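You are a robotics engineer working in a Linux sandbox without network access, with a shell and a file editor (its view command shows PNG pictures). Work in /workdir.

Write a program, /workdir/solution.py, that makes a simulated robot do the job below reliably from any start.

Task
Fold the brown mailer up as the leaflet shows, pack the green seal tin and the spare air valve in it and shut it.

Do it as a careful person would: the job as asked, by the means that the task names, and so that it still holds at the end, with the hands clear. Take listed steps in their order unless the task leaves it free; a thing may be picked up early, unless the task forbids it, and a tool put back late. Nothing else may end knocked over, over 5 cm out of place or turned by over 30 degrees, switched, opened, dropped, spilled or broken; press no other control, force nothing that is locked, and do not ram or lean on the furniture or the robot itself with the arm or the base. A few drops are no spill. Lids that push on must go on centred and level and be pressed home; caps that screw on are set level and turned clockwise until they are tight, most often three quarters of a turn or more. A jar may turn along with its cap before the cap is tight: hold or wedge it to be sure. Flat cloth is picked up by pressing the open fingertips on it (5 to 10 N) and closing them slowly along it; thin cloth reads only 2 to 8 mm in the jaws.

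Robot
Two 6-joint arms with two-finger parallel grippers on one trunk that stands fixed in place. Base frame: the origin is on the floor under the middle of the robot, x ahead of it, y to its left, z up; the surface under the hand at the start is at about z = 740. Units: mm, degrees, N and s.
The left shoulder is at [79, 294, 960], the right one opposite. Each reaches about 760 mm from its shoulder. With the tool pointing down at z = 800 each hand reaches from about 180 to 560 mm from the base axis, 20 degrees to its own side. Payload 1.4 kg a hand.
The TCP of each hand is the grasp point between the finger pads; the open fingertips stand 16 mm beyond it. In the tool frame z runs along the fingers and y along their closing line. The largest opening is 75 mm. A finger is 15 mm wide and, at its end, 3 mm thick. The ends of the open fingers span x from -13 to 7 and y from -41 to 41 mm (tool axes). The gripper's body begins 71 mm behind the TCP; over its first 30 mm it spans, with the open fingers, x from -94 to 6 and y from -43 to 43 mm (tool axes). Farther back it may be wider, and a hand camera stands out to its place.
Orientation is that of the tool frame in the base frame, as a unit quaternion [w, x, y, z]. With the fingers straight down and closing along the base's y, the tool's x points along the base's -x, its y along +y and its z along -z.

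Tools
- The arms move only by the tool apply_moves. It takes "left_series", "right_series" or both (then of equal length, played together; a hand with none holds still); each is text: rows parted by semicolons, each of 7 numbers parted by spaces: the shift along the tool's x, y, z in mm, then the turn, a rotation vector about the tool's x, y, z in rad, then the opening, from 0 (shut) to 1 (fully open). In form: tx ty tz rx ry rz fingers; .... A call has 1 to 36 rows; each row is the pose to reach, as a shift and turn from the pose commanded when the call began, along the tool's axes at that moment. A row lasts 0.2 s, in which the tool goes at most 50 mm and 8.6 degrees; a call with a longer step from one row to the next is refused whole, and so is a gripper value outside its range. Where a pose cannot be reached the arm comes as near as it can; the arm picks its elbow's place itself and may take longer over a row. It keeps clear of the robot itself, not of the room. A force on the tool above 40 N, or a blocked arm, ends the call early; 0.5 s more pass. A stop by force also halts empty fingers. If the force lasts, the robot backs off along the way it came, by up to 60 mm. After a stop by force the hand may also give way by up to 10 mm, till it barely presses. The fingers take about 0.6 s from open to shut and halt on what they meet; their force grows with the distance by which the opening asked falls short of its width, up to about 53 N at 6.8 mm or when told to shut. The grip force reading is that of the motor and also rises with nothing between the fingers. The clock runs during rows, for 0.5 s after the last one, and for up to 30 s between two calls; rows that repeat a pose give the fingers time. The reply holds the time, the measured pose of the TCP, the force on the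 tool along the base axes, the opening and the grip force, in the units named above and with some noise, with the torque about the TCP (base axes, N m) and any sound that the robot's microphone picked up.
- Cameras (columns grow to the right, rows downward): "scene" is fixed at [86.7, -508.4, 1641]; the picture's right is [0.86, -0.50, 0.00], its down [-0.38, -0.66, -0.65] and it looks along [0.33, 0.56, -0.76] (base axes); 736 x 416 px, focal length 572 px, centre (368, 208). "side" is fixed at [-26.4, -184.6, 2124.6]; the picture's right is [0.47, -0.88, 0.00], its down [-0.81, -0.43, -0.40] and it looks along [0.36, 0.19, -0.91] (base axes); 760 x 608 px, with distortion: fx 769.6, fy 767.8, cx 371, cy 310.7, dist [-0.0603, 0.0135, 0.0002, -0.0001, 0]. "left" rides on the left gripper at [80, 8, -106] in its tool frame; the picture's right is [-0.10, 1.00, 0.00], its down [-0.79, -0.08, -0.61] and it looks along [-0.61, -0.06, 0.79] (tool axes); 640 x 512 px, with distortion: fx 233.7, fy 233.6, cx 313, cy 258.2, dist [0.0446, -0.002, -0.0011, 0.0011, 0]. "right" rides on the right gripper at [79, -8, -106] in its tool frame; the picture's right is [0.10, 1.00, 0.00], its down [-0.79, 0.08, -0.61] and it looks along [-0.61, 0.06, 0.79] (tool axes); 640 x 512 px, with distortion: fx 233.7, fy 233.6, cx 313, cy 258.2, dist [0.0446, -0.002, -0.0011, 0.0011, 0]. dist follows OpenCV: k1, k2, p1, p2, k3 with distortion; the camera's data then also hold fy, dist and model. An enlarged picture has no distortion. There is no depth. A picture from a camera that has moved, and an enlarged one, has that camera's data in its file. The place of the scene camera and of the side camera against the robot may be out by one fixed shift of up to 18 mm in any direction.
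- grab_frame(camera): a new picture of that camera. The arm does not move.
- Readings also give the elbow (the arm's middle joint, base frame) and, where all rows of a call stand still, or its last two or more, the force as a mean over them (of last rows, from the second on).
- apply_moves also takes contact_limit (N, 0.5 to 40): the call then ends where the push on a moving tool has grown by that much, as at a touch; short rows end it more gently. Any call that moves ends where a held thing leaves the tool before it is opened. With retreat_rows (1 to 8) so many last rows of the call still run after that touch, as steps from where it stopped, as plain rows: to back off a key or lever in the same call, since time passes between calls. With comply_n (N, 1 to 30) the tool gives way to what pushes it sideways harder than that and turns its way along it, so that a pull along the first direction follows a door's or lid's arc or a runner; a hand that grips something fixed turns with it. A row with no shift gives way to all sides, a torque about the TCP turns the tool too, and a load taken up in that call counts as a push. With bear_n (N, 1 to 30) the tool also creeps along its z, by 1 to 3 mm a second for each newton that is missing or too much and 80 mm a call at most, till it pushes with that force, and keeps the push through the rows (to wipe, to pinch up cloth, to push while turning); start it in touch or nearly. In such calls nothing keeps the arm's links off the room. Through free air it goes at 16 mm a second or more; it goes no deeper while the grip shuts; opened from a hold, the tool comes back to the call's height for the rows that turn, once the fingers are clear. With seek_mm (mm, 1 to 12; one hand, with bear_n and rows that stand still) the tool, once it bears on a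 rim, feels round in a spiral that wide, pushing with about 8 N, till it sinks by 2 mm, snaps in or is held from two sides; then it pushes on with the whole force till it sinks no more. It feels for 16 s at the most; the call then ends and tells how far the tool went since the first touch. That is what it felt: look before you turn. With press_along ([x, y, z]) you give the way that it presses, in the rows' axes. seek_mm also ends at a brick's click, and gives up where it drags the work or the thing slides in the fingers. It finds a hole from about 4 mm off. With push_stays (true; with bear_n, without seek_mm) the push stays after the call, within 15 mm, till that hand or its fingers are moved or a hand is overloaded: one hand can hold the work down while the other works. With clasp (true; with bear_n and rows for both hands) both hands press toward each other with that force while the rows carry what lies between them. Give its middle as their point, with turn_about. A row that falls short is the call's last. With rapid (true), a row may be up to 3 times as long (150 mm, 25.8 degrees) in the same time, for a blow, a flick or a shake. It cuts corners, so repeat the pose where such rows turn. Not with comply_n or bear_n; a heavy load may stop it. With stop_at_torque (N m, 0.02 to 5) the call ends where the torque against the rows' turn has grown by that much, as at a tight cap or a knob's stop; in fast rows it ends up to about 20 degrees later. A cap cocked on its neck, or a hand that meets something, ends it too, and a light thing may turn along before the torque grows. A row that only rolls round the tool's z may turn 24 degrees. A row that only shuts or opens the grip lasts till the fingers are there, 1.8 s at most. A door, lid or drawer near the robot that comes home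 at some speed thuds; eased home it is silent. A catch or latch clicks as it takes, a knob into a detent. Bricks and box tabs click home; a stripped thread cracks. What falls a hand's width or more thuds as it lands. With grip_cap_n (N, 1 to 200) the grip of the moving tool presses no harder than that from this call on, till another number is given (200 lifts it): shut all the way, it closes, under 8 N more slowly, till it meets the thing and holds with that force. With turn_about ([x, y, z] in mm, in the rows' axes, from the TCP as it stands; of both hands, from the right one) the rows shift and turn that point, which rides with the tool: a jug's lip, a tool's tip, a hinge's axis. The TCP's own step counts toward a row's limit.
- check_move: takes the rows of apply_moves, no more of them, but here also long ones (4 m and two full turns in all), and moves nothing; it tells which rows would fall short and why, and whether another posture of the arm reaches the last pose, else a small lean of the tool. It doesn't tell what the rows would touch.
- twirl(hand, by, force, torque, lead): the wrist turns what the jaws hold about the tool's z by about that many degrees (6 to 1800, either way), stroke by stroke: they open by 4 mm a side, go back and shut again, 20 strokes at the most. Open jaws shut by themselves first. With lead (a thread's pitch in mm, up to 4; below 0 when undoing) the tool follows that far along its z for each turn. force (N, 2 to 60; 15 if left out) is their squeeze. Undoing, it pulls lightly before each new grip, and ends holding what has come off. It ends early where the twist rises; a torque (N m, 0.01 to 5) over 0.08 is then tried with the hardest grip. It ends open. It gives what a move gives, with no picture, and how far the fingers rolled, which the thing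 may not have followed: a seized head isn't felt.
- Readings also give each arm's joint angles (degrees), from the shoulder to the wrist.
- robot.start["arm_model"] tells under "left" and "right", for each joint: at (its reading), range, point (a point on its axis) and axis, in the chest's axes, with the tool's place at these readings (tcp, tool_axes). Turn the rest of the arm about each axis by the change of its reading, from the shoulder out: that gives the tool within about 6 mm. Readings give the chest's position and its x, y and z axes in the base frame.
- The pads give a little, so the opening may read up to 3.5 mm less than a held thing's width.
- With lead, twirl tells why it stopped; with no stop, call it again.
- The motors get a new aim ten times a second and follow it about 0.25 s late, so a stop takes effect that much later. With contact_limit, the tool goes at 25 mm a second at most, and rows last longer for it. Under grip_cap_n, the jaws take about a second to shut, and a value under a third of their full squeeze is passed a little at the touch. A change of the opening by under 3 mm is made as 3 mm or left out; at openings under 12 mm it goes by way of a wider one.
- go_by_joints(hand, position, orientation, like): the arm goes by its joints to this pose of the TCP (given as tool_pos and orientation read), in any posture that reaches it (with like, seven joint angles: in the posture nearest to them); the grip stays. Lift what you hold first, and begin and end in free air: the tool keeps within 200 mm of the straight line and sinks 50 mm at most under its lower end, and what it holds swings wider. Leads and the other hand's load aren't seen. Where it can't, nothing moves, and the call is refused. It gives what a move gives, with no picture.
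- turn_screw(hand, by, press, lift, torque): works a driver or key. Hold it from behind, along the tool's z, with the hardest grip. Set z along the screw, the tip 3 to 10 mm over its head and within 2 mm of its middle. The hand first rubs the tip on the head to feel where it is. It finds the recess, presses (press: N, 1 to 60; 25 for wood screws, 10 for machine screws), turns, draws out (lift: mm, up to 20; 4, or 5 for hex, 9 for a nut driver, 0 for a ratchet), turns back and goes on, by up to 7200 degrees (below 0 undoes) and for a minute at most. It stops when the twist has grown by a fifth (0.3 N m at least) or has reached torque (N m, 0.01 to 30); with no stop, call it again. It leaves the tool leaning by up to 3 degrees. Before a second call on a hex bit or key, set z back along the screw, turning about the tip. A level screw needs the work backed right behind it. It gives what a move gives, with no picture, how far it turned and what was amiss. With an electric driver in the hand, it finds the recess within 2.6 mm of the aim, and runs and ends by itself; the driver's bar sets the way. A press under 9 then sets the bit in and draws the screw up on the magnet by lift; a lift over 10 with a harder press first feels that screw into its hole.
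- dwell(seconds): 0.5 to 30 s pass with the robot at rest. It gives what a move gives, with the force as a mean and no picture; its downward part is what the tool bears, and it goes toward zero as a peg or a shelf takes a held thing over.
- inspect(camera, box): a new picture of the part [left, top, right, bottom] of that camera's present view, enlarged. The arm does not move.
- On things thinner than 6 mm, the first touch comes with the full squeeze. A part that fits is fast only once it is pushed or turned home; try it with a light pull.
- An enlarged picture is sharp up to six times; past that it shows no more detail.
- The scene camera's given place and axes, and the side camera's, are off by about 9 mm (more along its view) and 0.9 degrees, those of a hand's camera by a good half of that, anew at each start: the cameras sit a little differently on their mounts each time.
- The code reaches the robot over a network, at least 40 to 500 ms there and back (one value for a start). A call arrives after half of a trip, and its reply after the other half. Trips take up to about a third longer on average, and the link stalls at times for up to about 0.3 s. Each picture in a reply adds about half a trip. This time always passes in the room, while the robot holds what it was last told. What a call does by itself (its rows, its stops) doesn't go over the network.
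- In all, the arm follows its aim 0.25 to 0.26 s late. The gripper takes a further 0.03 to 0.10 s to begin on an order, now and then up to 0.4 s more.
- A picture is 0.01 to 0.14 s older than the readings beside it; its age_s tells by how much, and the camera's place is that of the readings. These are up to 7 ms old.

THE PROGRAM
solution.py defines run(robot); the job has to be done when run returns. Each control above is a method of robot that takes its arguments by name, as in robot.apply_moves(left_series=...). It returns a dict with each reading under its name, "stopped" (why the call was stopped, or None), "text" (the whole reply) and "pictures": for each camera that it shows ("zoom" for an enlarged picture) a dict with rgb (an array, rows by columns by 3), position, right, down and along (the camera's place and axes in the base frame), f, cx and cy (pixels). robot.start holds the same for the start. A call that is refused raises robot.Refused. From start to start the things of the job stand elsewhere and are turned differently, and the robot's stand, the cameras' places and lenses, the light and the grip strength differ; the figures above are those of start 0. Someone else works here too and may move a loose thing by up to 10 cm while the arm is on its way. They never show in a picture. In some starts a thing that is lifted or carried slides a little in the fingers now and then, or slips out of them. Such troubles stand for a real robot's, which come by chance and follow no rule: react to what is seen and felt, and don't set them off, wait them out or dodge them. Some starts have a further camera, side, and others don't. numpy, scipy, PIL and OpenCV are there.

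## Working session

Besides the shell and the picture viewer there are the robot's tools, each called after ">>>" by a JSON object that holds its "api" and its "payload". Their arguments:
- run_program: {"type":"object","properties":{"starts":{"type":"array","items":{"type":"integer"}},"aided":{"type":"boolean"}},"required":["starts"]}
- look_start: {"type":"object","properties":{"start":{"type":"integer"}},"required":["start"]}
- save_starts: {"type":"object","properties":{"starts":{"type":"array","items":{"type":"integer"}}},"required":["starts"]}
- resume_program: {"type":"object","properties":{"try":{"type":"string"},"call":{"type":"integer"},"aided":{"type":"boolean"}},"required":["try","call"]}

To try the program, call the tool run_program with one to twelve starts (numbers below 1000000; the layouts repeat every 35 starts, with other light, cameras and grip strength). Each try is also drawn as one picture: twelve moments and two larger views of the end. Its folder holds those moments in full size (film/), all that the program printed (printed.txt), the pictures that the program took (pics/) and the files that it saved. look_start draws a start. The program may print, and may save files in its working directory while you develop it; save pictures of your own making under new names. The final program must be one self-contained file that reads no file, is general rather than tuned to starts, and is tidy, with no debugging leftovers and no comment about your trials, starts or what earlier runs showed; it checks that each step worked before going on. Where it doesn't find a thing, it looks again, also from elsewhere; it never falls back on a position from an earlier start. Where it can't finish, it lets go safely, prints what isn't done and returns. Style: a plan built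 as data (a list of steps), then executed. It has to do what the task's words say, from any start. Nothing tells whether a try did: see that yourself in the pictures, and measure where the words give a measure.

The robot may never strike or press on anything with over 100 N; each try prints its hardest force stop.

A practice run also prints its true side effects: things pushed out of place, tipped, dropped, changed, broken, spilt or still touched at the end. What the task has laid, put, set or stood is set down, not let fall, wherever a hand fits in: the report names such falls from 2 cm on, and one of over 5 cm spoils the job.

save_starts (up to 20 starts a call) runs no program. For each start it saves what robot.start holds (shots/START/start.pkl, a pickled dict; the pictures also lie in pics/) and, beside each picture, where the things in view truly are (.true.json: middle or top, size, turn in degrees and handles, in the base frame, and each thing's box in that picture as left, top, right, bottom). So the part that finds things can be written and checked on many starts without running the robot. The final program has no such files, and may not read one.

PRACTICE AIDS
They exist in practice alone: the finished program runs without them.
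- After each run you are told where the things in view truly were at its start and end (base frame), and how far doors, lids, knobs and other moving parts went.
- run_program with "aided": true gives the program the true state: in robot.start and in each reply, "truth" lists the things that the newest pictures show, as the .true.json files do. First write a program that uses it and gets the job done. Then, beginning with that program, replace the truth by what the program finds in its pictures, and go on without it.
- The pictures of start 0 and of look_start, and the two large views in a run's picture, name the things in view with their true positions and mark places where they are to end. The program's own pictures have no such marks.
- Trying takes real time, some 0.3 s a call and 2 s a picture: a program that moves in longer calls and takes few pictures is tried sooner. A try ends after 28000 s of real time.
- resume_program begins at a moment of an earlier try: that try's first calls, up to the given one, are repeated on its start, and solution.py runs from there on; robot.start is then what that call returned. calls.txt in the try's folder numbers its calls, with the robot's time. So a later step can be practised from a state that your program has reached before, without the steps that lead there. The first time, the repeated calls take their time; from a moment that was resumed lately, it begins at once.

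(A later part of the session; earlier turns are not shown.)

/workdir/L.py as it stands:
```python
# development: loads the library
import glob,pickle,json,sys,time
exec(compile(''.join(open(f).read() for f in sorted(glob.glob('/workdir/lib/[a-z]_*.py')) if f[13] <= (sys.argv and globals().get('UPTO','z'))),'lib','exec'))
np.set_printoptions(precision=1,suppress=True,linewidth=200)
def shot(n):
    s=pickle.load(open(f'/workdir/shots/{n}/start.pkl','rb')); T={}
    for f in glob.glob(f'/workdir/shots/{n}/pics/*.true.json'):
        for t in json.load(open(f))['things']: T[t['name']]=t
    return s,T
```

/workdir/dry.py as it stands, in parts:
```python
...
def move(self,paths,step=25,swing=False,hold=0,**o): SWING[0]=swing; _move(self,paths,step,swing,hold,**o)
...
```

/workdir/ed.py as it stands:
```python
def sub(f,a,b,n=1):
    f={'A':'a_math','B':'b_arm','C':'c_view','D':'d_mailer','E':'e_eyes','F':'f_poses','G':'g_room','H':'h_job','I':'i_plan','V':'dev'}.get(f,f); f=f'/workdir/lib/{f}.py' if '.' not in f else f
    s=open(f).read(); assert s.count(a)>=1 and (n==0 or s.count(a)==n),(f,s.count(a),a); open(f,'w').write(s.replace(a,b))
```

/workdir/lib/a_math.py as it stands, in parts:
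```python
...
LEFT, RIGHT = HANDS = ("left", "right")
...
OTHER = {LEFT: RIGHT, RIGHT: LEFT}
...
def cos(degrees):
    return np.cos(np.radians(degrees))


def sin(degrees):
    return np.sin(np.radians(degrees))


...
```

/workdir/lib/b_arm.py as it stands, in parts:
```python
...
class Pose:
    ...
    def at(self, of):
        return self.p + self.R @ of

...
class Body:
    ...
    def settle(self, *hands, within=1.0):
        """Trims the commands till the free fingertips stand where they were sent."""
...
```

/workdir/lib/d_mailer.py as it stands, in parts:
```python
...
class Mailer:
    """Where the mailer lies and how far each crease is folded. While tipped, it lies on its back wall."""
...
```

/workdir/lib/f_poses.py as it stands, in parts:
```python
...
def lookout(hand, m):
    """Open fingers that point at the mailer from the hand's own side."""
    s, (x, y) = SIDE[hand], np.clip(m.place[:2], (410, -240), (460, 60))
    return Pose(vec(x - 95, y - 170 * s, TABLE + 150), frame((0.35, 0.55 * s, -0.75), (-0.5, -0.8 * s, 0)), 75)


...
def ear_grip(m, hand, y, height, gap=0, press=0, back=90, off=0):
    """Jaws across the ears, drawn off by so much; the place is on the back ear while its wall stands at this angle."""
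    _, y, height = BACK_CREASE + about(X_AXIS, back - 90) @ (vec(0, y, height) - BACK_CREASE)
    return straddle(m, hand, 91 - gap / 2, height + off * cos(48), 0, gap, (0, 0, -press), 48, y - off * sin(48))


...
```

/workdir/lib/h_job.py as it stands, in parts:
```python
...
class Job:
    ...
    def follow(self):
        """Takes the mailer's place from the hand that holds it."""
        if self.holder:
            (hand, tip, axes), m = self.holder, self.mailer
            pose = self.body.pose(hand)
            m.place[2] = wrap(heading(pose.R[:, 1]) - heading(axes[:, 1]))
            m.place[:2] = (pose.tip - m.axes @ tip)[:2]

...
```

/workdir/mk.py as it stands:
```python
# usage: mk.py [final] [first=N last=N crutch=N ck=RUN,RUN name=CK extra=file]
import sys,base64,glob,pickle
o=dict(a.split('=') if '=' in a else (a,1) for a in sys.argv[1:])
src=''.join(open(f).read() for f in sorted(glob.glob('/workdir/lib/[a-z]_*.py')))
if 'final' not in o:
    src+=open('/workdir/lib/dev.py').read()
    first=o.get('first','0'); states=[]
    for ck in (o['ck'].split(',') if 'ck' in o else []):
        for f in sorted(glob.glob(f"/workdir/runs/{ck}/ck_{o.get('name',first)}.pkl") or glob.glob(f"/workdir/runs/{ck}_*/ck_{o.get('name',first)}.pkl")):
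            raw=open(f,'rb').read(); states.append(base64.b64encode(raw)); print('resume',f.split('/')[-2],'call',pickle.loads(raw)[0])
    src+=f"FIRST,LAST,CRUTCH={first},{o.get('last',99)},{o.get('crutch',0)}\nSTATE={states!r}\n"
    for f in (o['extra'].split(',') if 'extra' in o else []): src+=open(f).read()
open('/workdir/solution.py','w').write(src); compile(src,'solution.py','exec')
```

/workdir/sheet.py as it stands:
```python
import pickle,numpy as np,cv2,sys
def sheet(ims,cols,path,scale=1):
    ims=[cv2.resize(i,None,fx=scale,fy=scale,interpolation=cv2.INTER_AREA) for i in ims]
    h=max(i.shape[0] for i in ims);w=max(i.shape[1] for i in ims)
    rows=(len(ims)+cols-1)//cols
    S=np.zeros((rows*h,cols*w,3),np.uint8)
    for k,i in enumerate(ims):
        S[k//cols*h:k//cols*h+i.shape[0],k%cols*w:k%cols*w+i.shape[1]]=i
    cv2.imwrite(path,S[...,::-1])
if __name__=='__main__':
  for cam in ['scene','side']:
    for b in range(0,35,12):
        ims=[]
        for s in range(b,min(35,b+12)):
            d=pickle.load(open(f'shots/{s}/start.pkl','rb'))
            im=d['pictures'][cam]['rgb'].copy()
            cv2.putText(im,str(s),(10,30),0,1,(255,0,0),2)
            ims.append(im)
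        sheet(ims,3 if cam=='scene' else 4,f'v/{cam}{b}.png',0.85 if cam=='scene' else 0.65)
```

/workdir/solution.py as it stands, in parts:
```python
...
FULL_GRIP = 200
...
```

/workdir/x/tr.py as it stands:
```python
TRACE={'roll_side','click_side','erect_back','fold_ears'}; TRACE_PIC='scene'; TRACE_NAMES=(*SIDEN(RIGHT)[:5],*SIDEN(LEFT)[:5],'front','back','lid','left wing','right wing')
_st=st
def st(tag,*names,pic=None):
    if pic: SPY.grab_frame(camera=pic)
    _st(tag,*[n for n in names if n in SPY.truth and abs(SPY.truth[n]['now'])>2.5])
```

```bash
cd /workdir && cat dry.py && cat sh.py && cat lib/c_*.py
```

```text
# development: plays the plan kinematically and reports tight clearances.  usage: dry.py first last layouts...
exec(open('/workdir/L.py').read())
import inspect
from clear import cloud, cKDTree
import os; ONLY=os.environ.get('ONLY','').split()
first,last=int(sys.argv[1]),int(sys.argv[2])
SRC=''.join(open(f).read() for f in sorted(glob.glob('/workdir/lib/[a-z]_*.py'))).split('\n')
def require(c,t): pass
def panel_cloud(name):
    o=np.array(PANELS[name][3],np.float32); g=np.stack(np.meshgrid(np.arange(o[:,0].min(),o[:,0].max()+.1,3),np.arange(o[:,1].min(),o[:,1].max()+.1,3)),-1).reshape(-1,2)
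    g=g[[cv2.pointPolygonTest(o,(float(a),float(b)),False)>=0 for a,b in g]]; g=np.r_[g,o,RIMS[name][0,:,:2]]
    return np.c_[g,np.zeros(len(g))]
TREE={n:cKDTree(panel_cloud(n)) for n in PANELS}
def frames(m):
    F={None:(m.axes,m.point((0,0,1.5)))}; angles={**m.angles,'base':m.angles['back']*m.tipped}
    for name,(parent,hinge,axis,_) in PANELS.items():
        (R,p),hinge,fold=F[parent],vec(*hinge,0),about((*axis,0),angles[name]); F[name]=R@fold,p+R@(hinge-fold@hinge)
    return F
def panel_gap(P,only=None):
    best=(1e9,None,0)
    for name,(R,p) in frames(J.mailer).items():
        if name is None or (only and name not in only): continue
        d=TREE[name].query((P-p)@R,distance_upper_bound=30)[0]-1.5; i=d.argmin()
        if d[i]<best[0]: best=(d[i],name,i)
    return best
def leaf_gap(P): return Room(None,0,*ROOMS[n][1:]).leaflet_gap(P).min()
def setreply(b,h):
    arm=b.arms[h]; p,R=arm.forward(arm.aim); x,y,z,w=Rotation.from_matrix(R).as_quat()
    b.reply[h+'_tool_pos']=p; b.reply[h+'_orientation']=[w,x,y,z]; b.reply[h+'_finger_gap']=75*arm.opening; b.reply['stopped']=None
def flatcloud(arm,q,opening):
    c=cloud(arm,*arm.true_pose(q),5*round(15*opening)); return np.concatenate(list(c.values())),np.concatenate([[k]*len(v) for k,v in c.items()])
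def where():
    return [f for f in inspect.stack() if isinstance(f.frame.f_locals.get('self'),Job) and f.filename=='lib']
def play(self,sent,options):
    n=len(next(iter(sent.values()))); worst={}; M=J.mailer; fr=where(); fn=fr[0].function
    def note(k,v,lim,txt):
        if v<lim and v<worst.get(k,(1e9,))[0]: worst[k]=(v,txt)
    still={h:flatcloud(a,a.aim,a.opening) for h,a in self.arms.items() if h not in sent}
    for i in sorted(set(range(n-1,-1,-2))):
        C=dict(still)
        for h,row in sent.items():
            _,op,q,lead,push=row[i]; C[h]=P,K=flatcloud(self.arms[h],q,op)
            sl=np.minimum(q-JOINT_LOW,JOINT_HIGH-q); note(h[0]+'J',sl.min(),3,f'J{sl.argmin()+1} row {i}/{n}')
            m=K!='finger'; j=P[m,2].argmin(); note(h[0]+'table',P[m,2][j]-TABLE,12,K[m][j]); note(h[0]+'tipz',P[~m,2].min()-TABLE,-3,'')
            low=(P[:,2]<930)&(K!='fore')
            if low.any(): note(h[0]+'trunk',P[low,0].min()-150,15,'')
            note(h[0]+'leaf',leaf_gap(P),25,'')
            if M is not None and J.holder and J.holder[0]==h and not J.locked and i==n-1 and fn not in ("carry","crease_side"):
                d,name,j=panel_gap(P,(h+" outer",h+" inner")); note(h[0]+"flap",d,10,f"{K[j]}-{name}")
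            if M is None or (J.holder and J.holder[0]==h) or fn in ('carry',): continue
            if SWING[0]:
                d,name,j=panel_gap(P); note(h[0]+'swing',d,12,f'{K[j]}-{name} row {i}/{n}')
            elif i==n-1:
                d,name,j=panel_gap(P[m]); note(h[0]+'panel',d,6,f'{K[m][j]}-{name}')
            if M.angles['back']>45 and M.angles['lid']<10 and not M.tipped and fn not in ('hold_lid','fold_wing','fold_flap','tuck_flap'):
                d,name,j=panel_gap(P,('lid','flap','left wing','right wing')); note(h[0]+'lid',d,8,f'{K[j]}-{name} row {i}/{n}')
        d,j=cKDTree(C['left'][0]).query(C['right'][0],distance_upper_bound=60); k=d.argmin()
        if d[k]<60: note('hands',d[k],25,f"{C['left'][1][j[k]]}-{C['right'][1][k]} row {i}/{n}")
    for h,row in sent.items():
        arm=self.arms[h]; arm.command,arm.opening,arm.aim,arm.lead,arm.push=row[-1]; setreply(self,h)
    ROWS[0]+=n+3; L=fr[0].frame.f_locals
    if fn=='stroke_blank' and '35) for' in SRC[fr[0].lineno-1] and not SWING[0]:
        mid=L['middle']+.9*L['shift']; M.place[2]=wrap(M.place[2]+.85*L['angle']*(len(sent)==2)); M.place[:2]=(mid-M.axes@BLANK_MIDDLE)[:2]
    if fn=='pry_front_edge': M.angles['back']=5
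    if fn=='click_side' and 'press' in L: self.clicks+=1
    if ONLY: worst={k:v for k,v in worst.items() if any(o in k for o in ONLY)}
    if worst: print('  ',STEP[0],'<'.join(f'{f.function}:{f.lineno}' for f in fr[:2]),'; '.join(f'{k} {v:.0f} {t}' for k,(v,t) in worst.items()))
Body.play=play; _move=Body.move; SWING=[0]; STEP=[0]
def move(self,paths,step=25,swing=False,hold=0,**o): SWING[0]=swing; _move(self,paths,step,swing,hold,**o)
Body.move=move
def jump(self,h,pose):
    arm=self.arms[h]; arm.aim=arm.motors(pose.p,pose.R); setreply(self,h); self.resync(h)
Body.jump=jump; Body.wait=lambda s,t: ROWS.__setitem__(0,ROWS[0]+5*t)
class V:
    card=table=0
    def from_above(s,*a): return [0]
Eyes.look=Eyes.grab=lambda s,h:V(); Eyes.find_mount=Eyes.sight_blank=lambda *a:True; Eyes.miss=[]
def locate(self,*loose):
    self.follow()
    if self.holder: self.attach(self.holder[0])
Job.locate=locate
def match_blank(e,y): return (J.mailer or Mailer([*T['brown mailer']['centre'][:2],T['brown mailer']['yaw']])),1
real_table=find_table
def find_table(v): return EDGE
ROOMS=pickle.load(open('/workdir/rooms.pkl','rb'))
for n,v in {2:(500,126,5),8:(435,130,-9),11:(489,229,15),18:(538,102,-1),12:(557,233,3),20:(473,226,9),21:(552,233,6),34:(491,192,0),0:(602,177,14),22:(660,330,0),23:(504,220,-6),29:(620,130,0),32:(680,240,0),25:(660,268,-3),26:(620,130,15),4:(480,230,0)}.items(): ROOMS[n]=(0,vec(*v[:2],TABLE),v[2])
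def find_leaflet(v,e): return ROOMS[n][1:]
ITEM={}
def find_thing(v,name):
    fr=where()[0]
    if fr.function=='find' and J.seen.get(name) is not None: ITEM[name]=J.seen[name],(ITEM[name][1] if np.linalg.norm(J.seen[name]-ITEM[name][0])<1 else 0)
    return (0,*ITEM[name])
class Fake: Refused=Failed
_np_sort=np.sort
for n in map(int,sys.argv[3:]):
    s,T=shot(n); Fake.start=s; ROWS=[0]; LEAF=T.get('leaflet'); EDGE=_edge=None
    EDGE=real_table([View(s['pictures'][c]) for c in ('scene','left','right')])
    for name,k in ((TIN,'green seal tin'),(VALVE,'spare air valve')): ITEM[name]=(vec(*T[k]['centre'][:2]),T[k]['yaw']) if k in T else (vec(400,-450),0)
    print('layout',n,'edge',EDGE,ITEM,ROOMS[n][1:])
    J=Job(Fake); J.body.reply=dict(s); J.eyes.sightings=[]
    for i,st in enumerate(PLAN[:last]):
        STEP[0]=i
        if i<first: 
            import io,contextlib
            with contextlib.redirect_stdout(io.StringIO()): st.action(J,*st.arguments)
        else: st.action(J,*st.arguments)
    print('   time',round(ROWS[0]*0.2))
# usage: sh.py run cols scale name1 name2 ...
import sys,cv2,glob
from sheet import sheet
run,cols,scale=sys.argv[1],int(sys.argv[2]),float(sys.argv[3]); ims=[]
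run=glob.glob(f'runs/{run}*')[0]
for n in sys.argv[4:]:
    f=sorted(glob.glob(f'{run}/pics/{n}*.png')+glob.glob(f'{run}/{n}*.png'))[0]; im=cv2.imread(f)[...,::-1].copy(); cv2.putText(im,n,(8,28),0,.9,(255,0,0),2); ims.append(im)
sheet(ims,cols,'v/s.png',scale)
# ---------------------------------------------------------------- pictures

CELL = 3.0
MAP_X, MAP_Y = np.arange(0, 950, CELL), np.arange(-800, 800, CELL)
LEAFLET_WIDTH, LEAFLET_HEIGHT, LEAFLET_LEAN = 420, 297, 27
MOUNT_SPREAD = vec(5, 5, 5, 0.5, 0.5, 0.5)
FINGER_DEPTH = vec(1.7, 0, -2.9, 0, 0, 0)
FINGER_SLANT = vec((-10.8, 10.9), (-14.6, 6.9), (-20.1, -0.1), (-25.8, -9.1), (-32.3, -19.1), (-38.2, -28.1), (-43.1, -35.1))
FINGER_BACK = vec((2.4, 11.9), (3.6, 4.9), (5.0, -3.1), (6.4, -11.1), (9.5, -19.1), (13.7, -29.1), (17.8, -39.1), (21.5, -48.1))


class View:
    """A picture with its camera's lens and place, and which of its pixels show card, table or the green tin."""

    def __init__(self, picture):
        self.focal = vec(picture["f"], picture.get("fy", picture["f"]))
        self.centre = vec(picture["cx"], picture["cy"])
        self.dist = vec(*picture.get("dist", (0, 0, 0, 0, 0)))
        u, _, v = np.linalg.svd(np.c_[picture["right"], picture["down"], picture["along"]])
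        self.place = vec(*picture["position"]), u @ v
        red, green, blue = cv2.split(cv2.GaussianBlur(np.asarray(picture["rgb"], np.float32), (0, 0), 0.6))
        tint = (red - blue) / (red + blue + 20)
        self.tint = tint - np.median(tint[abs(tint - 0.02) < 0.1])
        self.warmth = self.tint * (red + blue + 20)
        self.light = np.maximum(np.maximum(red, green), blue)
        self.green = (2 * green - red - blue) / (2 * green + red + blue + 40) > 0.08
        self.card = (self.tint > 0.09) & ~self.green
        self.table = (self.tint < -0.08) & (self.tint > -0.36) & ~self.green
        self.evidence = np.select([self.card, self.table], [1.0, -1.0], -0.1).astype(np.float32)

    def project(self, points, place=None):
        p, R = place or self.place
        local = (points - p) @ R
        depth = np.maximum(local[..., 2], 1e-3)
        x, y = np.clip(local[..., 0] / depth, -2.5, 2.5), np.clip(local[..., 1] / depth, -2.5, 2.5)
        k1, k2, p1, p2, k3 = self.dist
        r2 = x * x + y * y
        k = 1 + r2 * (k1 + r2 * (k2 + r2 * k3))
        bent = x * k + 2 * p1 * x * y + p2 * (r2 + 2 * x * x), y * k + p1 * (r2 + 2 * y * y) + 2 * p2 * x * y
        return np.stack(bent, -1) * self.focal + self.centre

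    def normals(self, points, tangents, place=None):
        uv = self.project(points, place)
        along = unit(self.project(points + tangents, place) - uv)
        return uv, np.c_[-along[:, 1], along[:, 0]]

    def from_above(self, height, *images):
        """The images as maps of the plane at this height over the table (rows along y, columns along x)."""
        uv = self.project(np.stack(np.broadcast_arrays(MAP_X, MAP_Y[:, None], TABLE + height), -1))
        return [np.nan_to_num(sample(image, uv)) for image in images]


def sample(image, uv):
    return map_coordinates(np.asarray(image, np.float32), [uv[..., 1], uv[..., 0]], order=1, cval=np.nan)


def peaks(scores, offsets, least):
    """For each row, the offset of its best score to a part of a step, and whether it counts."""
    scores = np.nan_to_num(scores)
    best = scores.argmax(1)
    at, rows = np.clip(best, 1, scores.shape[1] - 2), np.arange(len(best))
    a, b, c = scores[rows, at - 1], scores[rows, at], scores[rows, at + 1]
    part = np.clip(0.5 * (a - c) / np.minimum(a - 2 * b + c, -1e-6), -0.5, 0.5)
    return offsets[at] + part * (offsets[1] - offsets[0]), (b > least) & (at == best)


def displaced(place, change):
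    p, R = place
    return p + change[:3], turn(np.radians(change[3:6])) @ R


def finger_outline(gap):
    points, tangents = [], []
    for side in (-1, 1):
        slant = np.c_[FINGER_SLANT[:, 0], np.full(len(FINGER_SLANT), side * gap / 2), FINGER_SLANT[:, 1]]
        back = np.c_[np.full(len(FINGER_BACK), 7.0), side * (gap / 2 + FINGER_BACK[:, 0]), FINGER_BACK[:, 1]]
        for line, sense in ((slant, side), (back, -side)):
            for a, b in zip(line, line[1:]):
                points += [a + f * (b - a) for f in (0.125, 0.375, 0.625, 0.875)]
                tangents += [sense * unit(b - a)] * 4
        points += [vec(7, side * (gap / 2 + y), 14.7) for y in (1.2, 1.4, 1.6, 1.8)]
        tangents += [vec(0, -1, 0)] * 4
    return np.array(points), np.array(tangents)


def fit_mount(view, nominal, gap):
    """How the hand camera really sits, from the outline of the open fingers; None if they aren't clear."""
    points, tangents = finger_outline(gap)
    mount = np.zeros(6)
    for reach in (22, 12, 6, 3, 2):
        uv, normals = view.normals(points, tangents, displaced(nominal, mount))
        offsets = np.arange(-reach - 3, reach + 3.1, 0.5)
        line = sample(view.light, uv[:, None] + normals[:, None] * offsets[:, None])
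        dark_inside = line[:, 2:-10] < np.minimum(100, 0.7 * line[:, 10:-2])
        shift, found = peaks((line[:, 7:-5] - line[:, 5:-7]) * dark_inside, offsets[6:-6], 12)
        seen = uv + normals * shift[:, None]

        def residuals(x):
            return ((view.project(points, displaced(nominal, x)) - seen) * normals).sum(1)[found]

        mount, _ = refine(residuals, mount, 0, MOUNT_SPREAD, reach / 5)
    return mount + FINGER_DEPTH if found.sum() > 85 and np.median(abs(residuals(mount))) < 0.35 else None


def blobs(mask):
    """The connected parts of a map as arrays of their cells' places, largest first."""
    count, labels, stats, _ = cv2.connectedComponentsWithStats(mask.astype(np.uint8), connectivity=4)
    for label in sorted(range(1, count), key=lambda i: -stats[i, cv2.CC_STAT_AREA]):
        if stats[label, cv2.CC_STAT_AREA] >= 50:
            rows, columns = np.nonzero(labels == label)
            yield np.c_[MAP_X[columns], MAP_Y[rows]], labels == label


def find_table(views):
    """How far ahead the near edge of the table lies."""
    votes = sum(view.from_above(0, view.table)[0] for view in views)
    cells, _ = next(blobs(cv2.morphologyEx(np.uint8(votes > 0.5), cv2.MORPH_OPEN, np.ones((5, 5)))), ((), None))
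    require(len(cells) > 10000, "the table is not in view")
    return np.percentile([cells[cells[:, 1] == y, 0].min() for y in np.unique(cells[:, 1])[::5]], 30)


def find_leaflet(view, edge):
    """The right end of the white leaflet's lower edge and the way it leans; None if it isn't in view."""
    white = ~view.table & (view.tint < 0.1) & (view.light > np.median(view.light[view.table]))
    table, white = view.from_above(0, view.table, white)
    allowed = (abs(MAP_X - edge - 320) < 160) & (abs(MAP_Y[:, None] - 200) < 250)
    cells, found = np.stack(np.meshgrid(*[np.arange(-150, 151) * CELL] * 2), -1), []
    for facing in range(-24, 25, 3):
        depth, along = cells @ level(facing)[:2], cells @ level(facing + 90)[:2]
        near, within = ((depth > -rim) & (depth < 60) & (along > -rim) & (along < LEAFLET_WIDTH) for rim in (30, 0))
        scores = (cv2.filter2D(white - table, -1, np.float32(within)) + cv2.filter2D(table - white, -1, np.float32(near & ~within)))
        _, score, _, (column, row) = cv2.minMaxLoc(scores * allowed / near.sum())
        found.append((score, MAP_X[column], MAP_Y[row], facing))
    score, x, y, facing = max(found)
    return (vec(x, y, TABLE), facing) if score > 0.3 else None


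def find_thing(view, name):
    """Middle and heading of the tin or the valve where it lies clear in the picture, else None."""
    ground = view.table | view.card
    thing, ground = view.from_above(10, view.green if name == TIN else ~ground & ~view.green, ground)
    thing = cv2.morphologyEx(np.uint8(thing > 0.5), cv2.MORPH_CLOSE, np.ones((3, 3)))
    thing = cv2.morphologyEx(thing, cv2.MORPH_OPEN, np.ones((3, 3)))
    found = []
    for cells, mask in blobs(thing):
        if len(cells) < 700:
            rim = (cv2.dilate(np.uint8(mask), np.ones((7, 7))) - cv2.dilate(np.uint8(mask), np.ones((3, 3)))) > 0
            (_, _), sides, _ = cv2.minAreaRect(np.float32(cells))
            middle = cv2.convexHull(np.float32(cells))
            moments = cv2.moments(middle)
            centre = vec(moments["m10"], moments["m01"]) / max(moments["m00"], 1)
            camera = view.place[0]
            smear = 19 * np.linalg.norm(centre - camera[:2]) / (camera[2] - TABLE)
            excess = np.sort(sides) + CELL - SIZE[name]
            if ground[rim].mean() > 0.85 and excess.min() > -9 and excess.max() < 9 + smear and smear < 35:
                yaw = heading((moments["mu20"] - moments["mu02"], 2 * moments["mu11"])) / 2
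                found.append((smear, centre, yaw))
    return min(found, key=lambda each: each[0]) if found else None
```

```bash
cd /workdir && cat > /tmp/e.py <<'EOF'
from ed import sub
sub('F','height + off * cos(48), 0, gap, (0, 0, -press), 48, y - off * sin(48))','height + off * cos(44), 0, gap, (0, 0, -press), 44, y - off * sin(44))')
sub('H','''        self.move({hand: ear_grip(m, hand, 12, 27, 20)}, step=8)
        self.body.settle(hand)
        self.move({hand: ear_grip(m, hand, 12, 27)}, hold=6, grip_cap_n=10)
        self.move({hand: [ear_grip(m, hand, 12, 22, press=3), ear_grip(m, hand, 12, 15, press=7)]}, step=2)
        self.move({hand: ear_grip(m, hand, 12, 15, press=7)}, hold=3, grip_cap_n=FULL_GRIP)
''','''        self.move({hand: ear_grip(m, hand, 10, 29, 20)}, step=8)
        self.body.settle(hand)
        self.move({hand: ear_grip(m, hand, 10, 29)}, hold=6, grip_cap_n=10)
        self.move({hand: [ear_grip(m, hand, 10, 24, press=3), ear_grip(m, hand, 10, 19, press=7)]}, step=2)
        self.move({hand: ear_grip(m, hand, 10, 19, press=7)}, hold=3, grip_cap_n=FULL_GRIP)
''')
sub('G','ear_grip(m, RIGHT, 12, 15)','ear_grip(m, RIGHT, 10, 19)')
EOF
PYTHONPATH=. python3 /tmp/e.py; sed -i "1s/.*/TRACE={'square_walls','raise_side','roll_side','click_side'}; TRACE_PIC='scene'; TRACE_NAMES=(*SIDEN(RIGHT)[:5],*SIDEN(LEFT)[:5],'front','back','lid','left wing','right wing')/" x/tr.py; python3 dry.py 8 11 17; python3 mk.py first=5 last=11 crutch=1 ck=075_start17,075_start2,075_start4 extra=x/tr.py
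```

```text
layout 17 edge 249.0 {'tin': (array([373., 213.]), -3.0), 'valve': (array([ 382., -257.]), 108.0)} (array([633., 244., 740.]), -6)
   8 square_walls:1474 hands 19 finger-carriage row 2/9
   8 square_walls:1478 rpanel 5 carriage-right front ear
   8 square_walls:1480 hands 24 carriage-body row 0/3
   8 square_walls:1482 hands 24 carriage-body row 1/2
   8 square_walls:1484 hands 24 carriage-body row 0/7
   8 square_walls:1485 hands 24 carriage-body row 3/6; rpanel 2 carriage-right front ear
   8 square_walls:1486 hands 24 carriage-body row 1/4; rpanel 2 carriage-right front ear
   8 release_front:1124<square_walls:1488 hands 24 carriage-body row 1/2
   8 release_front:1125<square_walls:1488 hands 23 finger-body row 1/2
   8 release_front:1126<square_walls:1488 hands 22 body-j5 row 2/5
   9 roll_side:1509<lock_side:1544 llid -0 carriage-left wing row 9/10; lpanel -0 carriage-left wing
   9 roll_side:1513<lock_side:1544 lpanel 2 carriage-left wing; llid 2 finger-left wing row 1/2
   9 roll_side:1513<lock_side:1544 llid 6 finger-left wing row 1/2
   9 roll_side:1513<lock_side:1544 llid 7 finger-left wing row 0/3
   9 click_side:1522<lock_side:1545 llid 5 finger-lid row 2/3; lpanel 6 carriage-left wing
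   9 click_side:1524<lock_side:1545 llid 5 finger-lid row 1/4; lpanel 6 carriage-left wing
   9 click_side:1525<lock_side:1545 llid 5 finger-lid row 1/4; lpanel 6 carriage-left wing
   9 click_side:1528<lock_side:1545 llid 5 finger-left wing row 2/3
   9 click_side:1530<lock_side:1545 llid 5 finger-lid row 1/4; lpanel 6 carriage-left wing
   9 release_side:1147<lock_side:1550 rpanel 0 carriage-right front ear
   10 roll_side:1509<lock_side:1544 rlid 0 carriage-right wing row 9/10; rpanel 0 carriage-right wing
   10 roll_side:1513<lock_side:1544 rpanel 4 carriage-right wing; rlid 4 finger-right wing row 1/2
   10 click_side:1522<lock_side:1545 rlid 8 finger-lid row 2/3
   10 click_side:1524<lock_side:1545 rlid 8 finger-lid row 1/4
   10 click_side:1525<lock_side:1545 rlid 8 finger-lid row 1/4
   10 click_side:1528<lock_side:1545 rlid 8 finger-right wing row 2/3
   10 click_side:1530<lock_side:1545 rlid 8 finger-right wing row 1/4
   time 372
resume 075_start17 call 167
resume 075_start2 call 151
resume 075_start4 call 157
```

>>> {"api": "resume_program", "payload": {"try": "075_start17", "call": 167, "aided": true}}

```text
start 17: the program ran to its end; ended at 403 s after 48 calls; force stops 1, the hardest at 40 N; side effects: none; picture: runs/091_start17/film.png
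truly, at the start (base frame, mm): brown mailer middle [478.0, 32.0, 741.0], turned -171.0 degrees; green seal tin middle [373.0, 213.0, 748.0], turned -3.0 degrees; brown mailer inside top [479.0, 28.0, 743.0], turned -171.0 degrees; spare air valve middle [382.0, -257.0, 749.0], turned 108.0 degrees; brown mailer right front ear middle [355.0, 95.0, 741.0], turned to -0.0 degrees (shut 90.0, open 0.0); brown mailer right lid wing middle [400.0, -144.0, 741.0], turned to 0.0 degrees (shut 90.0, open 0.0); brown mailer right back ear middle [379.0, -64.0, 741.0], turned to 0.0 degrees (shut 90.0, open 0.0); brown mailer front wall middle [466.0, 113.0, 741.0], turned to 0.0 degrees (shut 90.0, open 0.0); brown mailer right inner wall middle [290.0, 3.0, 741.0], turned to -0.0 degrees (shut 90.0, open 0.0); brown mailer right wall top middle [322.0, 8.0, 741.0], turned to -0.0 degrees (shut 90.0, open 0.0); brown mailer right outer wall middle [356.0, 13.0, 741.0], turned to -0.0 degrees (shut 90.0, open 0.0); brown mailer lid middle [503.0, -128.0, 741.0], turned to -0.0 degrees (shut 90.0, open 0.0); brown mailer back wall middle [491.0, -49.0, 741.0], turned to -0.0 degrees (shut 90.0, open 0.0); brown mailer tuck flap middle [515.0, -204.0, 741.0], turned to -0.0 degrees (shut 90.0, open 0.0); brown mailer left front ear middle [577.0, 129.0, 741.0], turned to -0.0 degrees (shut 90.0, open 0.0); brown mailer left outer wall middle [601.0, 51.0, 741.0], turned to -0.0 degrees (shut 90.0, open 0.0)
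truly, at the end (base frame, mm): brown mailer middle [418.0, -10.0, 741.0], turned -91.0 degrees; green seal tin middle [393.0, 300.0, 748.0], turned -5.0 degrees; brown mailer inside top [422.0, -11.0, 743.0], turned -91.0 degrees; spare air valve middle [378.0, -429.0, 749.0], turned 178.0 degrees; brown mailer left front ear middle [385.0, 79.0, 774.0], turned to 92.0 degrees (shut 90.0, open 0.0); brown mailer front wall middle [362.0, -10.0, 771.0], turned to 81.2 degrees (shut 90.0, open 0.0); brown mailer left back ear middle [462.0, 82.0, 777.0], turned to 83.4 degrees (shut 90.0, open 0.0); brown mailer left lid wing middle [518.0, 93.0, 842.0], turned to 0.1 degrees (shut 90.0, open 0.0); brown mailer left outer wall middle [419.0, 114.0, 742.0], turned to 0.7 degrees (shut 90.0, open 0.0); brown mailer left wall top middle [419.0, 147.0, 742.0], turned to -0.0 degrees (shut 90.0, open 0.0); brown mailer lid middle [517.0, -12.0, 841.0], turned to -0.6 degrees (shut 90.0, open 0.0); brown mailer tuck flap middle [551.0, -12.0, 910.0], turned to -0.0 degrees (shut 90.0, open 0.0); brown mailer left inner wall middle [420.0, 180.0, 743.0], turned to 0.0 degrees (shut 90.0, open 0.0); brown mailer right front ear middle [360.0, -122.0, 770.0], turned to -1.2 degrees (shut 90.0, open 0.0); brown mailer back wall middle [482.0, -11.0, 769.0], turned to 64.6 degrees (shut 90.0, open 0.0); brown mailer right inner wall middle [416.0, -201.0, 742.0], turned to -0.1 degrees (shut 90.0, open 0.0)
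truly, parts that move: brown mailer right front ear turns from 90 (shut) to 0 (open) degrees: -0 at the start, -3.4 to -0 on the way, -1.2 at the end; brown mailer right lid wing turns from 90 (shut) to 0 (open) degrees: 0 at the start, 0 to 0.1 on the way, 0.1 at the end; brown mailer right back ear turns from 90 (shut) to 0 (open) degrees: 0 at the start, -0.1 to 0.1 on the way, 0 at the end; brown mailer front wall turns from 90 (shut) to 0 (open) degrees: 0 at the start, -2.9 to 137.2 on the way, 81.2 at the end; brown mailer right inner wall turns from 90 (shut) to 0 (open) degrees: -0 at the start, -0.1 to -0 on the way, -0.1 at the end; brown mailer right wall top turns from 90 (shut) to 0 (open) degrees: -0 at the start, -0.1 to -0 on the way, -0.1 at the end; brown mailer right outer wall turns from 90 (shut) to 0 (open) degrees: -0 at the start, -1.8 to 1 on the way, 0.5 at the end; brown mailer lid turns from 90 (shut) to 0 (open) degrees: -0 at the start, -0.6 to 0.8 on the way, -0.6 at the end
fold the right ears in: stopped in row 11 (right hand): the force on the tool passed its limit at 40 N (the readings are from after the stop); the commanded pose is now the measured one
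fold the right ears in: the mailer does not look as it should
fold the right ears in: the mailer does not look as it should
NOT DONE 7 fold the right ears in
```

```bash
cd /workdir && cut -c1-260 $(ls -d runs/* | tail -1)/log.txt
```

```text
 167  296 == 5 raise the front wall
 169  296  loc raise_front:1416 [ 403  -46 -174] err [-2.5 -0.7  0.6] back=80(-0)  mis 0.01 0.3s 
 181  325  loc raise_front:1433 [ 406  -49 -174] err [-3.  -0.5  1. ] front=85 back=60(-1)  mis 0.01 0.3s 
 184  332  loc carry:1078 [ 406 -130  -90] err [-0.5 -1.4  0.3] front=88 back=62  mis 0.01 0.3s 
 184  332 == 6 fold the left ears in
 196  371  loc fold_ears:1466 [ 406 -130  -90] err [-1.1 -0.5  0.6] front=88 back=63(-0) LFE=92 LBE=84  mis 0.01 0.3s 
 196  371 == 7 fold the right ears in
 197  376    STOP carry:1075 stopped in row 11 (right hand): the force on the tool passed its limit at 40 N (the readings are from after th
 197  376 PRINT fold the right ears in: stopped in row 11 (right hand): the force on the tool passed its limit at 40 N (the readings are from after the stop); the commanded pose is now the measured one
 204  386  loc hold_front:1105 [418 -10 -91] err [ -3.6 -56.8   1.8] front=81(-23) back=65(-4) LFE=92 LBE=83  mis 0.13 0.3s BAD
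 204  386 PRINT fold the right ears in: the mailer does not look as it should
 211  395  loc hold_front:1105 [418 -10 -91] err [ -4.1 -56.    1.7] front=81(-23) back=65(-4) LFE=92 LBE=83  mis 0.14 0.4s BAD
 211  395 PRINT fold the right ears in: the mailer does not look as it should
 215  403 PRINT NOT DONE 7 fold the right ears in
```

```bash
cd /workdir && ls runs | tail -3 && ls runs/091_start17 && grep -n "^ *19[5-8]" runs/091_start17/calls.txt | cut -c1-1800
```

```text
089_start17
090_start17
091_start17
calls.txt
ck_5.pkl
ck_6.pkl
ck_7.pkl
film
film.png
locates.pkl
log.txt
pics
printed.txt
solution.py
195:195 371.7 s grab_frame
196:196 372.2 s grab_frame
197:197 376.0 s apply_moves
198:198 377.5 s apply_moves
```

View /workdir/runs/091_start17/film.png

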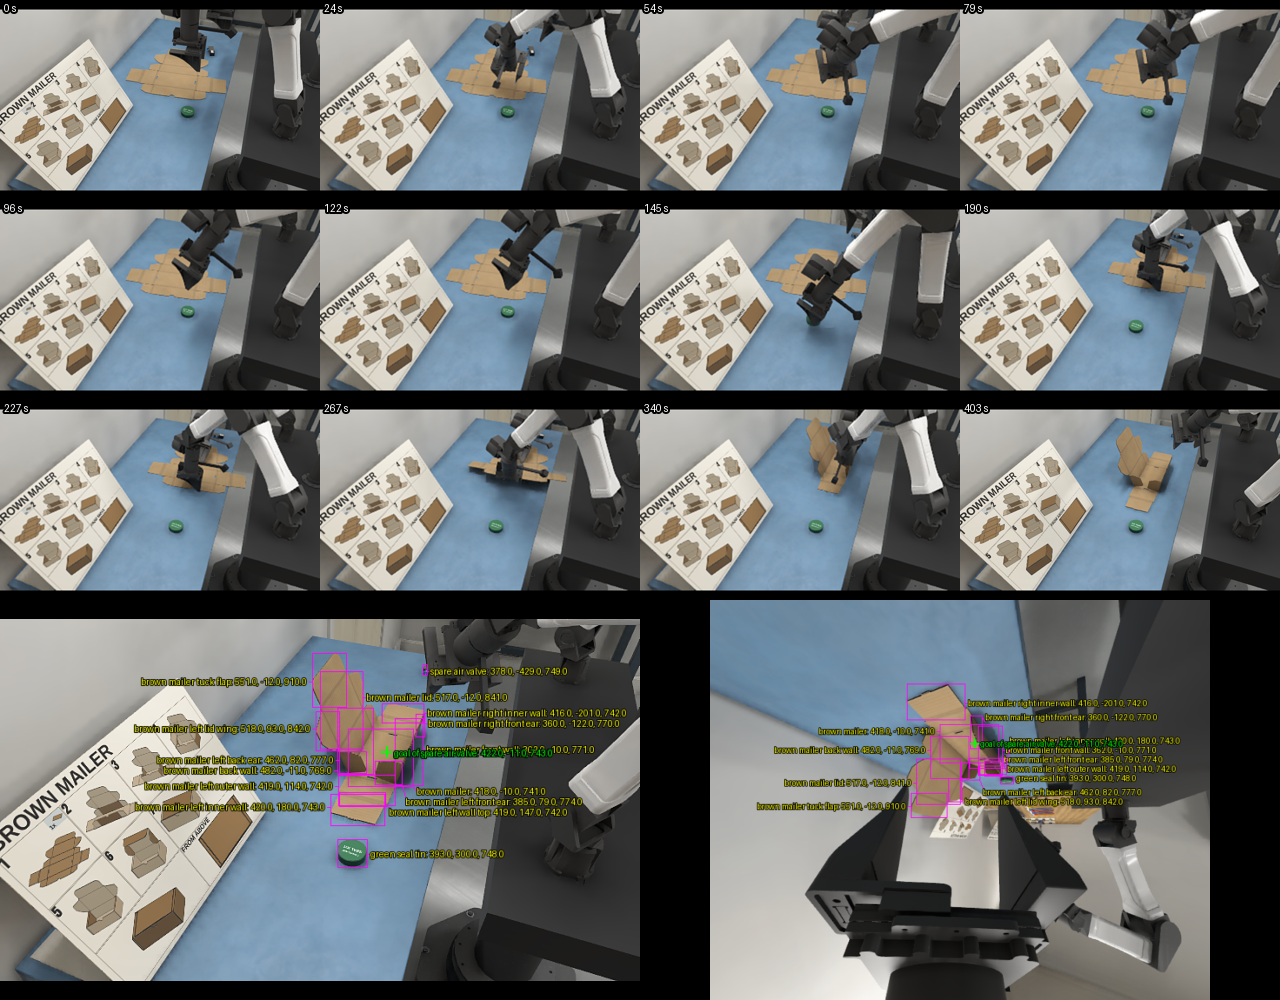

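```bash
cd /workdir && cat > /tmp/e.py <<'EOF'
from ed import sub
sub('H','''        self.move({hand: [at(part, lift) for part in parts] + [at(1, 7), at(1, 0, 9)],
                   OTHER[hand]: [lookout(OTHER[hand], Mailer(start + part * way)) for part in parts]}, step=20)
''','''        self.move({hand: [at(part, lift) for part in parts] + [at(1, 10)],
                   OTHER[hand]: [lookout(OTHER[hand], Mailer(start + part * way)) for part in parts]}, step=20)
        self.move({hand: [at(1, 0), at(1, 0, 8)]}, step=4)
''')
sub('H','''        """Opens both hands and draws them back along their fingers."""
''','''        """Opens both hands and draws them back along their fingers."""
        self.follow()
''')
EOF
PYTHONPATH=. python3 /tmp/e.py; python3 mk.py first=7 last=11 crutch=1 ck=091_start17 extra=x/tr.py
```

```text
resume 091_start17 call 196
```

>>> {"api": "resume_program", "payload": {"try": "091_start17", "call": 196, "aided": true}}

```text
start 17: the program ran to its end; ended at 484 s after 69 calls; force stops 0; side effects: none; picture: runs/092_start17/film.png
truly, at the start (base frame, mm): brown mailer middle [478.0, 32.0, 741.0], turned -171.0 degrees; green seal tin middle [373.0, 213.0, 748.0], turned -3.0 degrees; brown mailer inside top [479.0, 28.0, 743.0], turned -171.0 degrees; spare air valve middle [382.0, -257.0, 749.0], turned 108.0 degrees; brown mailer right front ear middle [355.0, 95.0, 741.0], turned to -0.0 degrees (shut 90.0, open 0.0); brown mailer right lid wing middle [400.0, -144.0, 741.0], turned to 0.0 degrees (shut 90.0, open 0.0); brown mailer right back ear middle [379.0, -64.0, 741.0], turned to 0.0 degrees (shut 90.0, open 0.0); brown mailer front wall middle [466.0, 113.0, 741.0], turned to 0.0 degrees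 (shut 90.0, open 0.0); brown mailer right inner wall middle [290.0, 3.0, 741.0], turned to -0.0 degrees (shut 90.0, open 0.0); brown mailer right wall top middle [322.0, 8.0, 741.0], turned to -0.0 degrees (shut 90.0, open 0.0); brown mailer right outer wall middle [356.0, 13.0, 741.0], turned to -0.0 degrees (shut 90.0, open 0.0); brown mailer lid middle [503.0, -128.0, 741.0], turned to -0.0 degrees (shut 90.0, open 0.0); brown mailer back wall middle [491.0, -49.0, 741.0], turned to -0.0 degrees (shut 90.0, open 0.0); brown mailer tuck flap middle [515.0, -204.0, 741.0], turned to -0.0 degrees (shut 90.0, open 0.0); brown mailer left front ear middle [577.0, 129.0, 741.0], turned to -0.0 degrees (shut 90.0, open 0.0); brown mailer left outer wall middle [601.0, 51.0, 741.0], turned to -0.0 degrees (shut 90.0, open 0.0)
truly, at the end (base frame, mm): brown mailer middle [422.0, -8.0, 741.0], turned -90.0 degrees; green seal tin middle [393.0, 300.0, 748.0], turned -5.0 degrees; brown mailer inside top [426.0, -8.0, 743.0], turned -90.0 degrees; spare air valve middle [378.0, -429.0, 749.0], turned 178.0 degrees; brown mailer right front ear middle [388.0, -99.0, 774.0], turned to 87.5 degrees (shut 90.0, open 0.0); brown mailer right back ear middle [457.0, -101.0, 774.0], turned to 81.5 degrees (shut 90.0, open 0.0); brown mailer right outer wall middle [422.0, -132.0, 742.0], turned to 0.5 degrees (shut 90.0, open 0.0); brown mailer front wall middle [366.0, -8.0, 771.0], turned to 81.1 degrees (shut 90.0, open 0.0); brown mailer right wall top middle [422.0, -166.0, 742.0], turned to -0.1 degrees (shut 90.0, open 0.0); brown mailer right lid wing middle [495.0, -113.0, 850.0], turned to 0.1 degrees (shut 90.0, open 0.0); brown mailer right inner wall middle [422.0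, -199.0, 742.0], turned to -0.1 degrees (shut 90.0, open 0.0); brown mailer back wall middle [479.0, -8.0, 772.0], turned to 79.1 degrees (shut 90.0, open 0.0); brown mailer lid middle [495.0, -8.0, 850.0], turned to -0.6 degrees (shut 90.0, open 0.0); brown mailer left front ear middle [388.0, 81.0, 774.0], turned to 92.0 degrees (shut 90.0, open 0.0); brown mailer tuck flap middle [510.0, -8.0, 926.0], turned to -0.0 degrees (shut 90.0, open 0.0); brown mailer left back ear middle [457.0, 84.0, 774.0], turned to 83.4 degrees (shut 90.0, open 0.0)
truly, parts that move: brown mailer right front ear turns from 90 (shut) to 0 (open) degrees: -0 at the start, -3.4 to 150.8 on the way, 87.5 at the end; brown mailer right lid wing turns from 90 (shut) to 0 (open) degrees: 0 at the start, 0 to 0.1 on the way, 0.1 at the end; brown mailer right back ear turns from 90 (shut) to 0 (open) degrees: 0 at the start, 0 to 142.7 on the way, 81.5 at the end; brown mailer front wall turns from 90 (shut) to 0 (open) degrees: 0 at the start, -1.1 to 137.2 on the way, 81.1 at the end; brown mailer right inner wall turns from 90 (shut) to 0 (open) degrees: -0 at the start, -0.1 to -0 on the way, -0.1 at the end; brown mailer right wall top turns from 90 (shut) to 0 (open) degrees: -0 at the start, -0.1 to -0 on the way, -0.1 at the end; brown mailer right outer wall turns from 90 (shut) to 0 (open) degrees: -0 at the start, -1.3 to 0.9 on the way, 0.5 at the end; brown mailer lid turns from 90 (shut) to 0 (open) degrees: -0 at the start, -0.7 to 0.6 on the way, -0.6 at the end
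hold both walls upright: the back wall is not upright
NOT DONE 8 hold both walls upright
```

```bash
cd /workdir && cut -c1-230 $(ls -d runs/* | tail -1)/log.txt
```

```text
 196  372 == 7 fold the right ears in
 200  377  loc carry:1079 [421  -8 -91] err [-2.  -0.4  0.3] front=87 back=64 LFE=92 LBE=83  mis 0.01 0.2s 
 206  385  loc hold_front:1106 [422 -11 -91] err [-1.  -0.   0.4] front=79(+55) LFE=92 LBE=83  mis 0.02 0.3s BAD
 216  397  loc hold_front:1116 [424 -10 -90] err [-1.6  0.8  0.7] front=86 back=64 LFE=92 LBE=83  mis 0.00 0.2s 
 228  436  loc fold_ears:1468 [422 -10 -91] err [-1.6  0.4  1.1] front=86 RFE=88 back=60(-1) RBE=82 LFE=92 LBE=83  mis 0.00 0.2s 
 228  436 == 8 hold both walls upright
 230  440    square_walls:1475: l [-41 -54  31] F[1 0 7] g2 r [ 96 -14 117] F[ 3 -4  1] g26 RFE=88 RBE=82 LFE=92 LBE=83 front=86 back=60
 232  443    square_walls:1476: l [-41 -54  31] F[0 0 7] g2 r [96 40 38] F[ 2 -6  3] g26 RFE=88 RBE=82 LFE=92 LBE=83 front=86 back=60
 238  450    square_walls:1478: l [-41 -54  31] F[0 1 8] g2 r [91 38 35] F[0 2 0] g2 RFE=88 RBE=90 LFE=92 LBE=83 front=86 back=61
 240  453    square_walls:1480: l [-41 -55  31] F[0 0 7] g2 r [92 30 32] F[ 1  0 12] g3 RFE=88 RBE=90 LFE=92 LBE=83 front=86 back=65
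 242  454    square_walls:1482: l [-42 -52  31] F[-2 -4  5] g2 r [95 21 25] F[ 0  0 -4] g20 RFE=88 RBE=82 LFE=92 LBE=83 front=91 back=65
 244  456    square_walls:1484: l [-42 -52  32] F[-1 -3  6] g2 r [97  1 25] F[-1  4 -4] g20 RFE=88 RBE=82 LFE=92 LBE=83 front=91 back=65
 250  464    square_walls:1486: l [-42 -52  32] F[-1 -3  6] g2 r [90 11 29] F[0 0 3] g2 RFE=92 RBE=92 LFE=92 LBE=83 front=91 back=65
 252  466    square_walls:1487: l [-42 -51  31] F[0 0 6] g2 r [91  7 13] F[ 1 -7 14] g3 RFE=90 RBE=90 LFE=92 LBE=83 front=91 back=84
 254  468    square_walls:1488: l [-42 -51  31] F[1 0 6] g2 r [91  7 13] F[ 1 -5 17] g2 RFE=90 RBE=90 LFE=92 LBE=83 front=91 back=84
 259  475    square_walls:1492: l [-177  -96  149] F[2 4 2] g75 r [93  3 13] F[ 1 -4 17] g2 RFE=90 RBE=90 LFE=92 LBE=83 front=91 back=84
 261  475  loc square_walls:1493 [422  -8 -90] err [-2.9 -1.7  0.4] front=91 RFE=90 back=84(-1) RBE=90 LFE=92 LBE=83  mis 0.06 0.3s 
 261  475 PRINT hold both walls upright: the back wall is not upright
 265  483 PRINT NOT DONE 8 hold both walls upright
```

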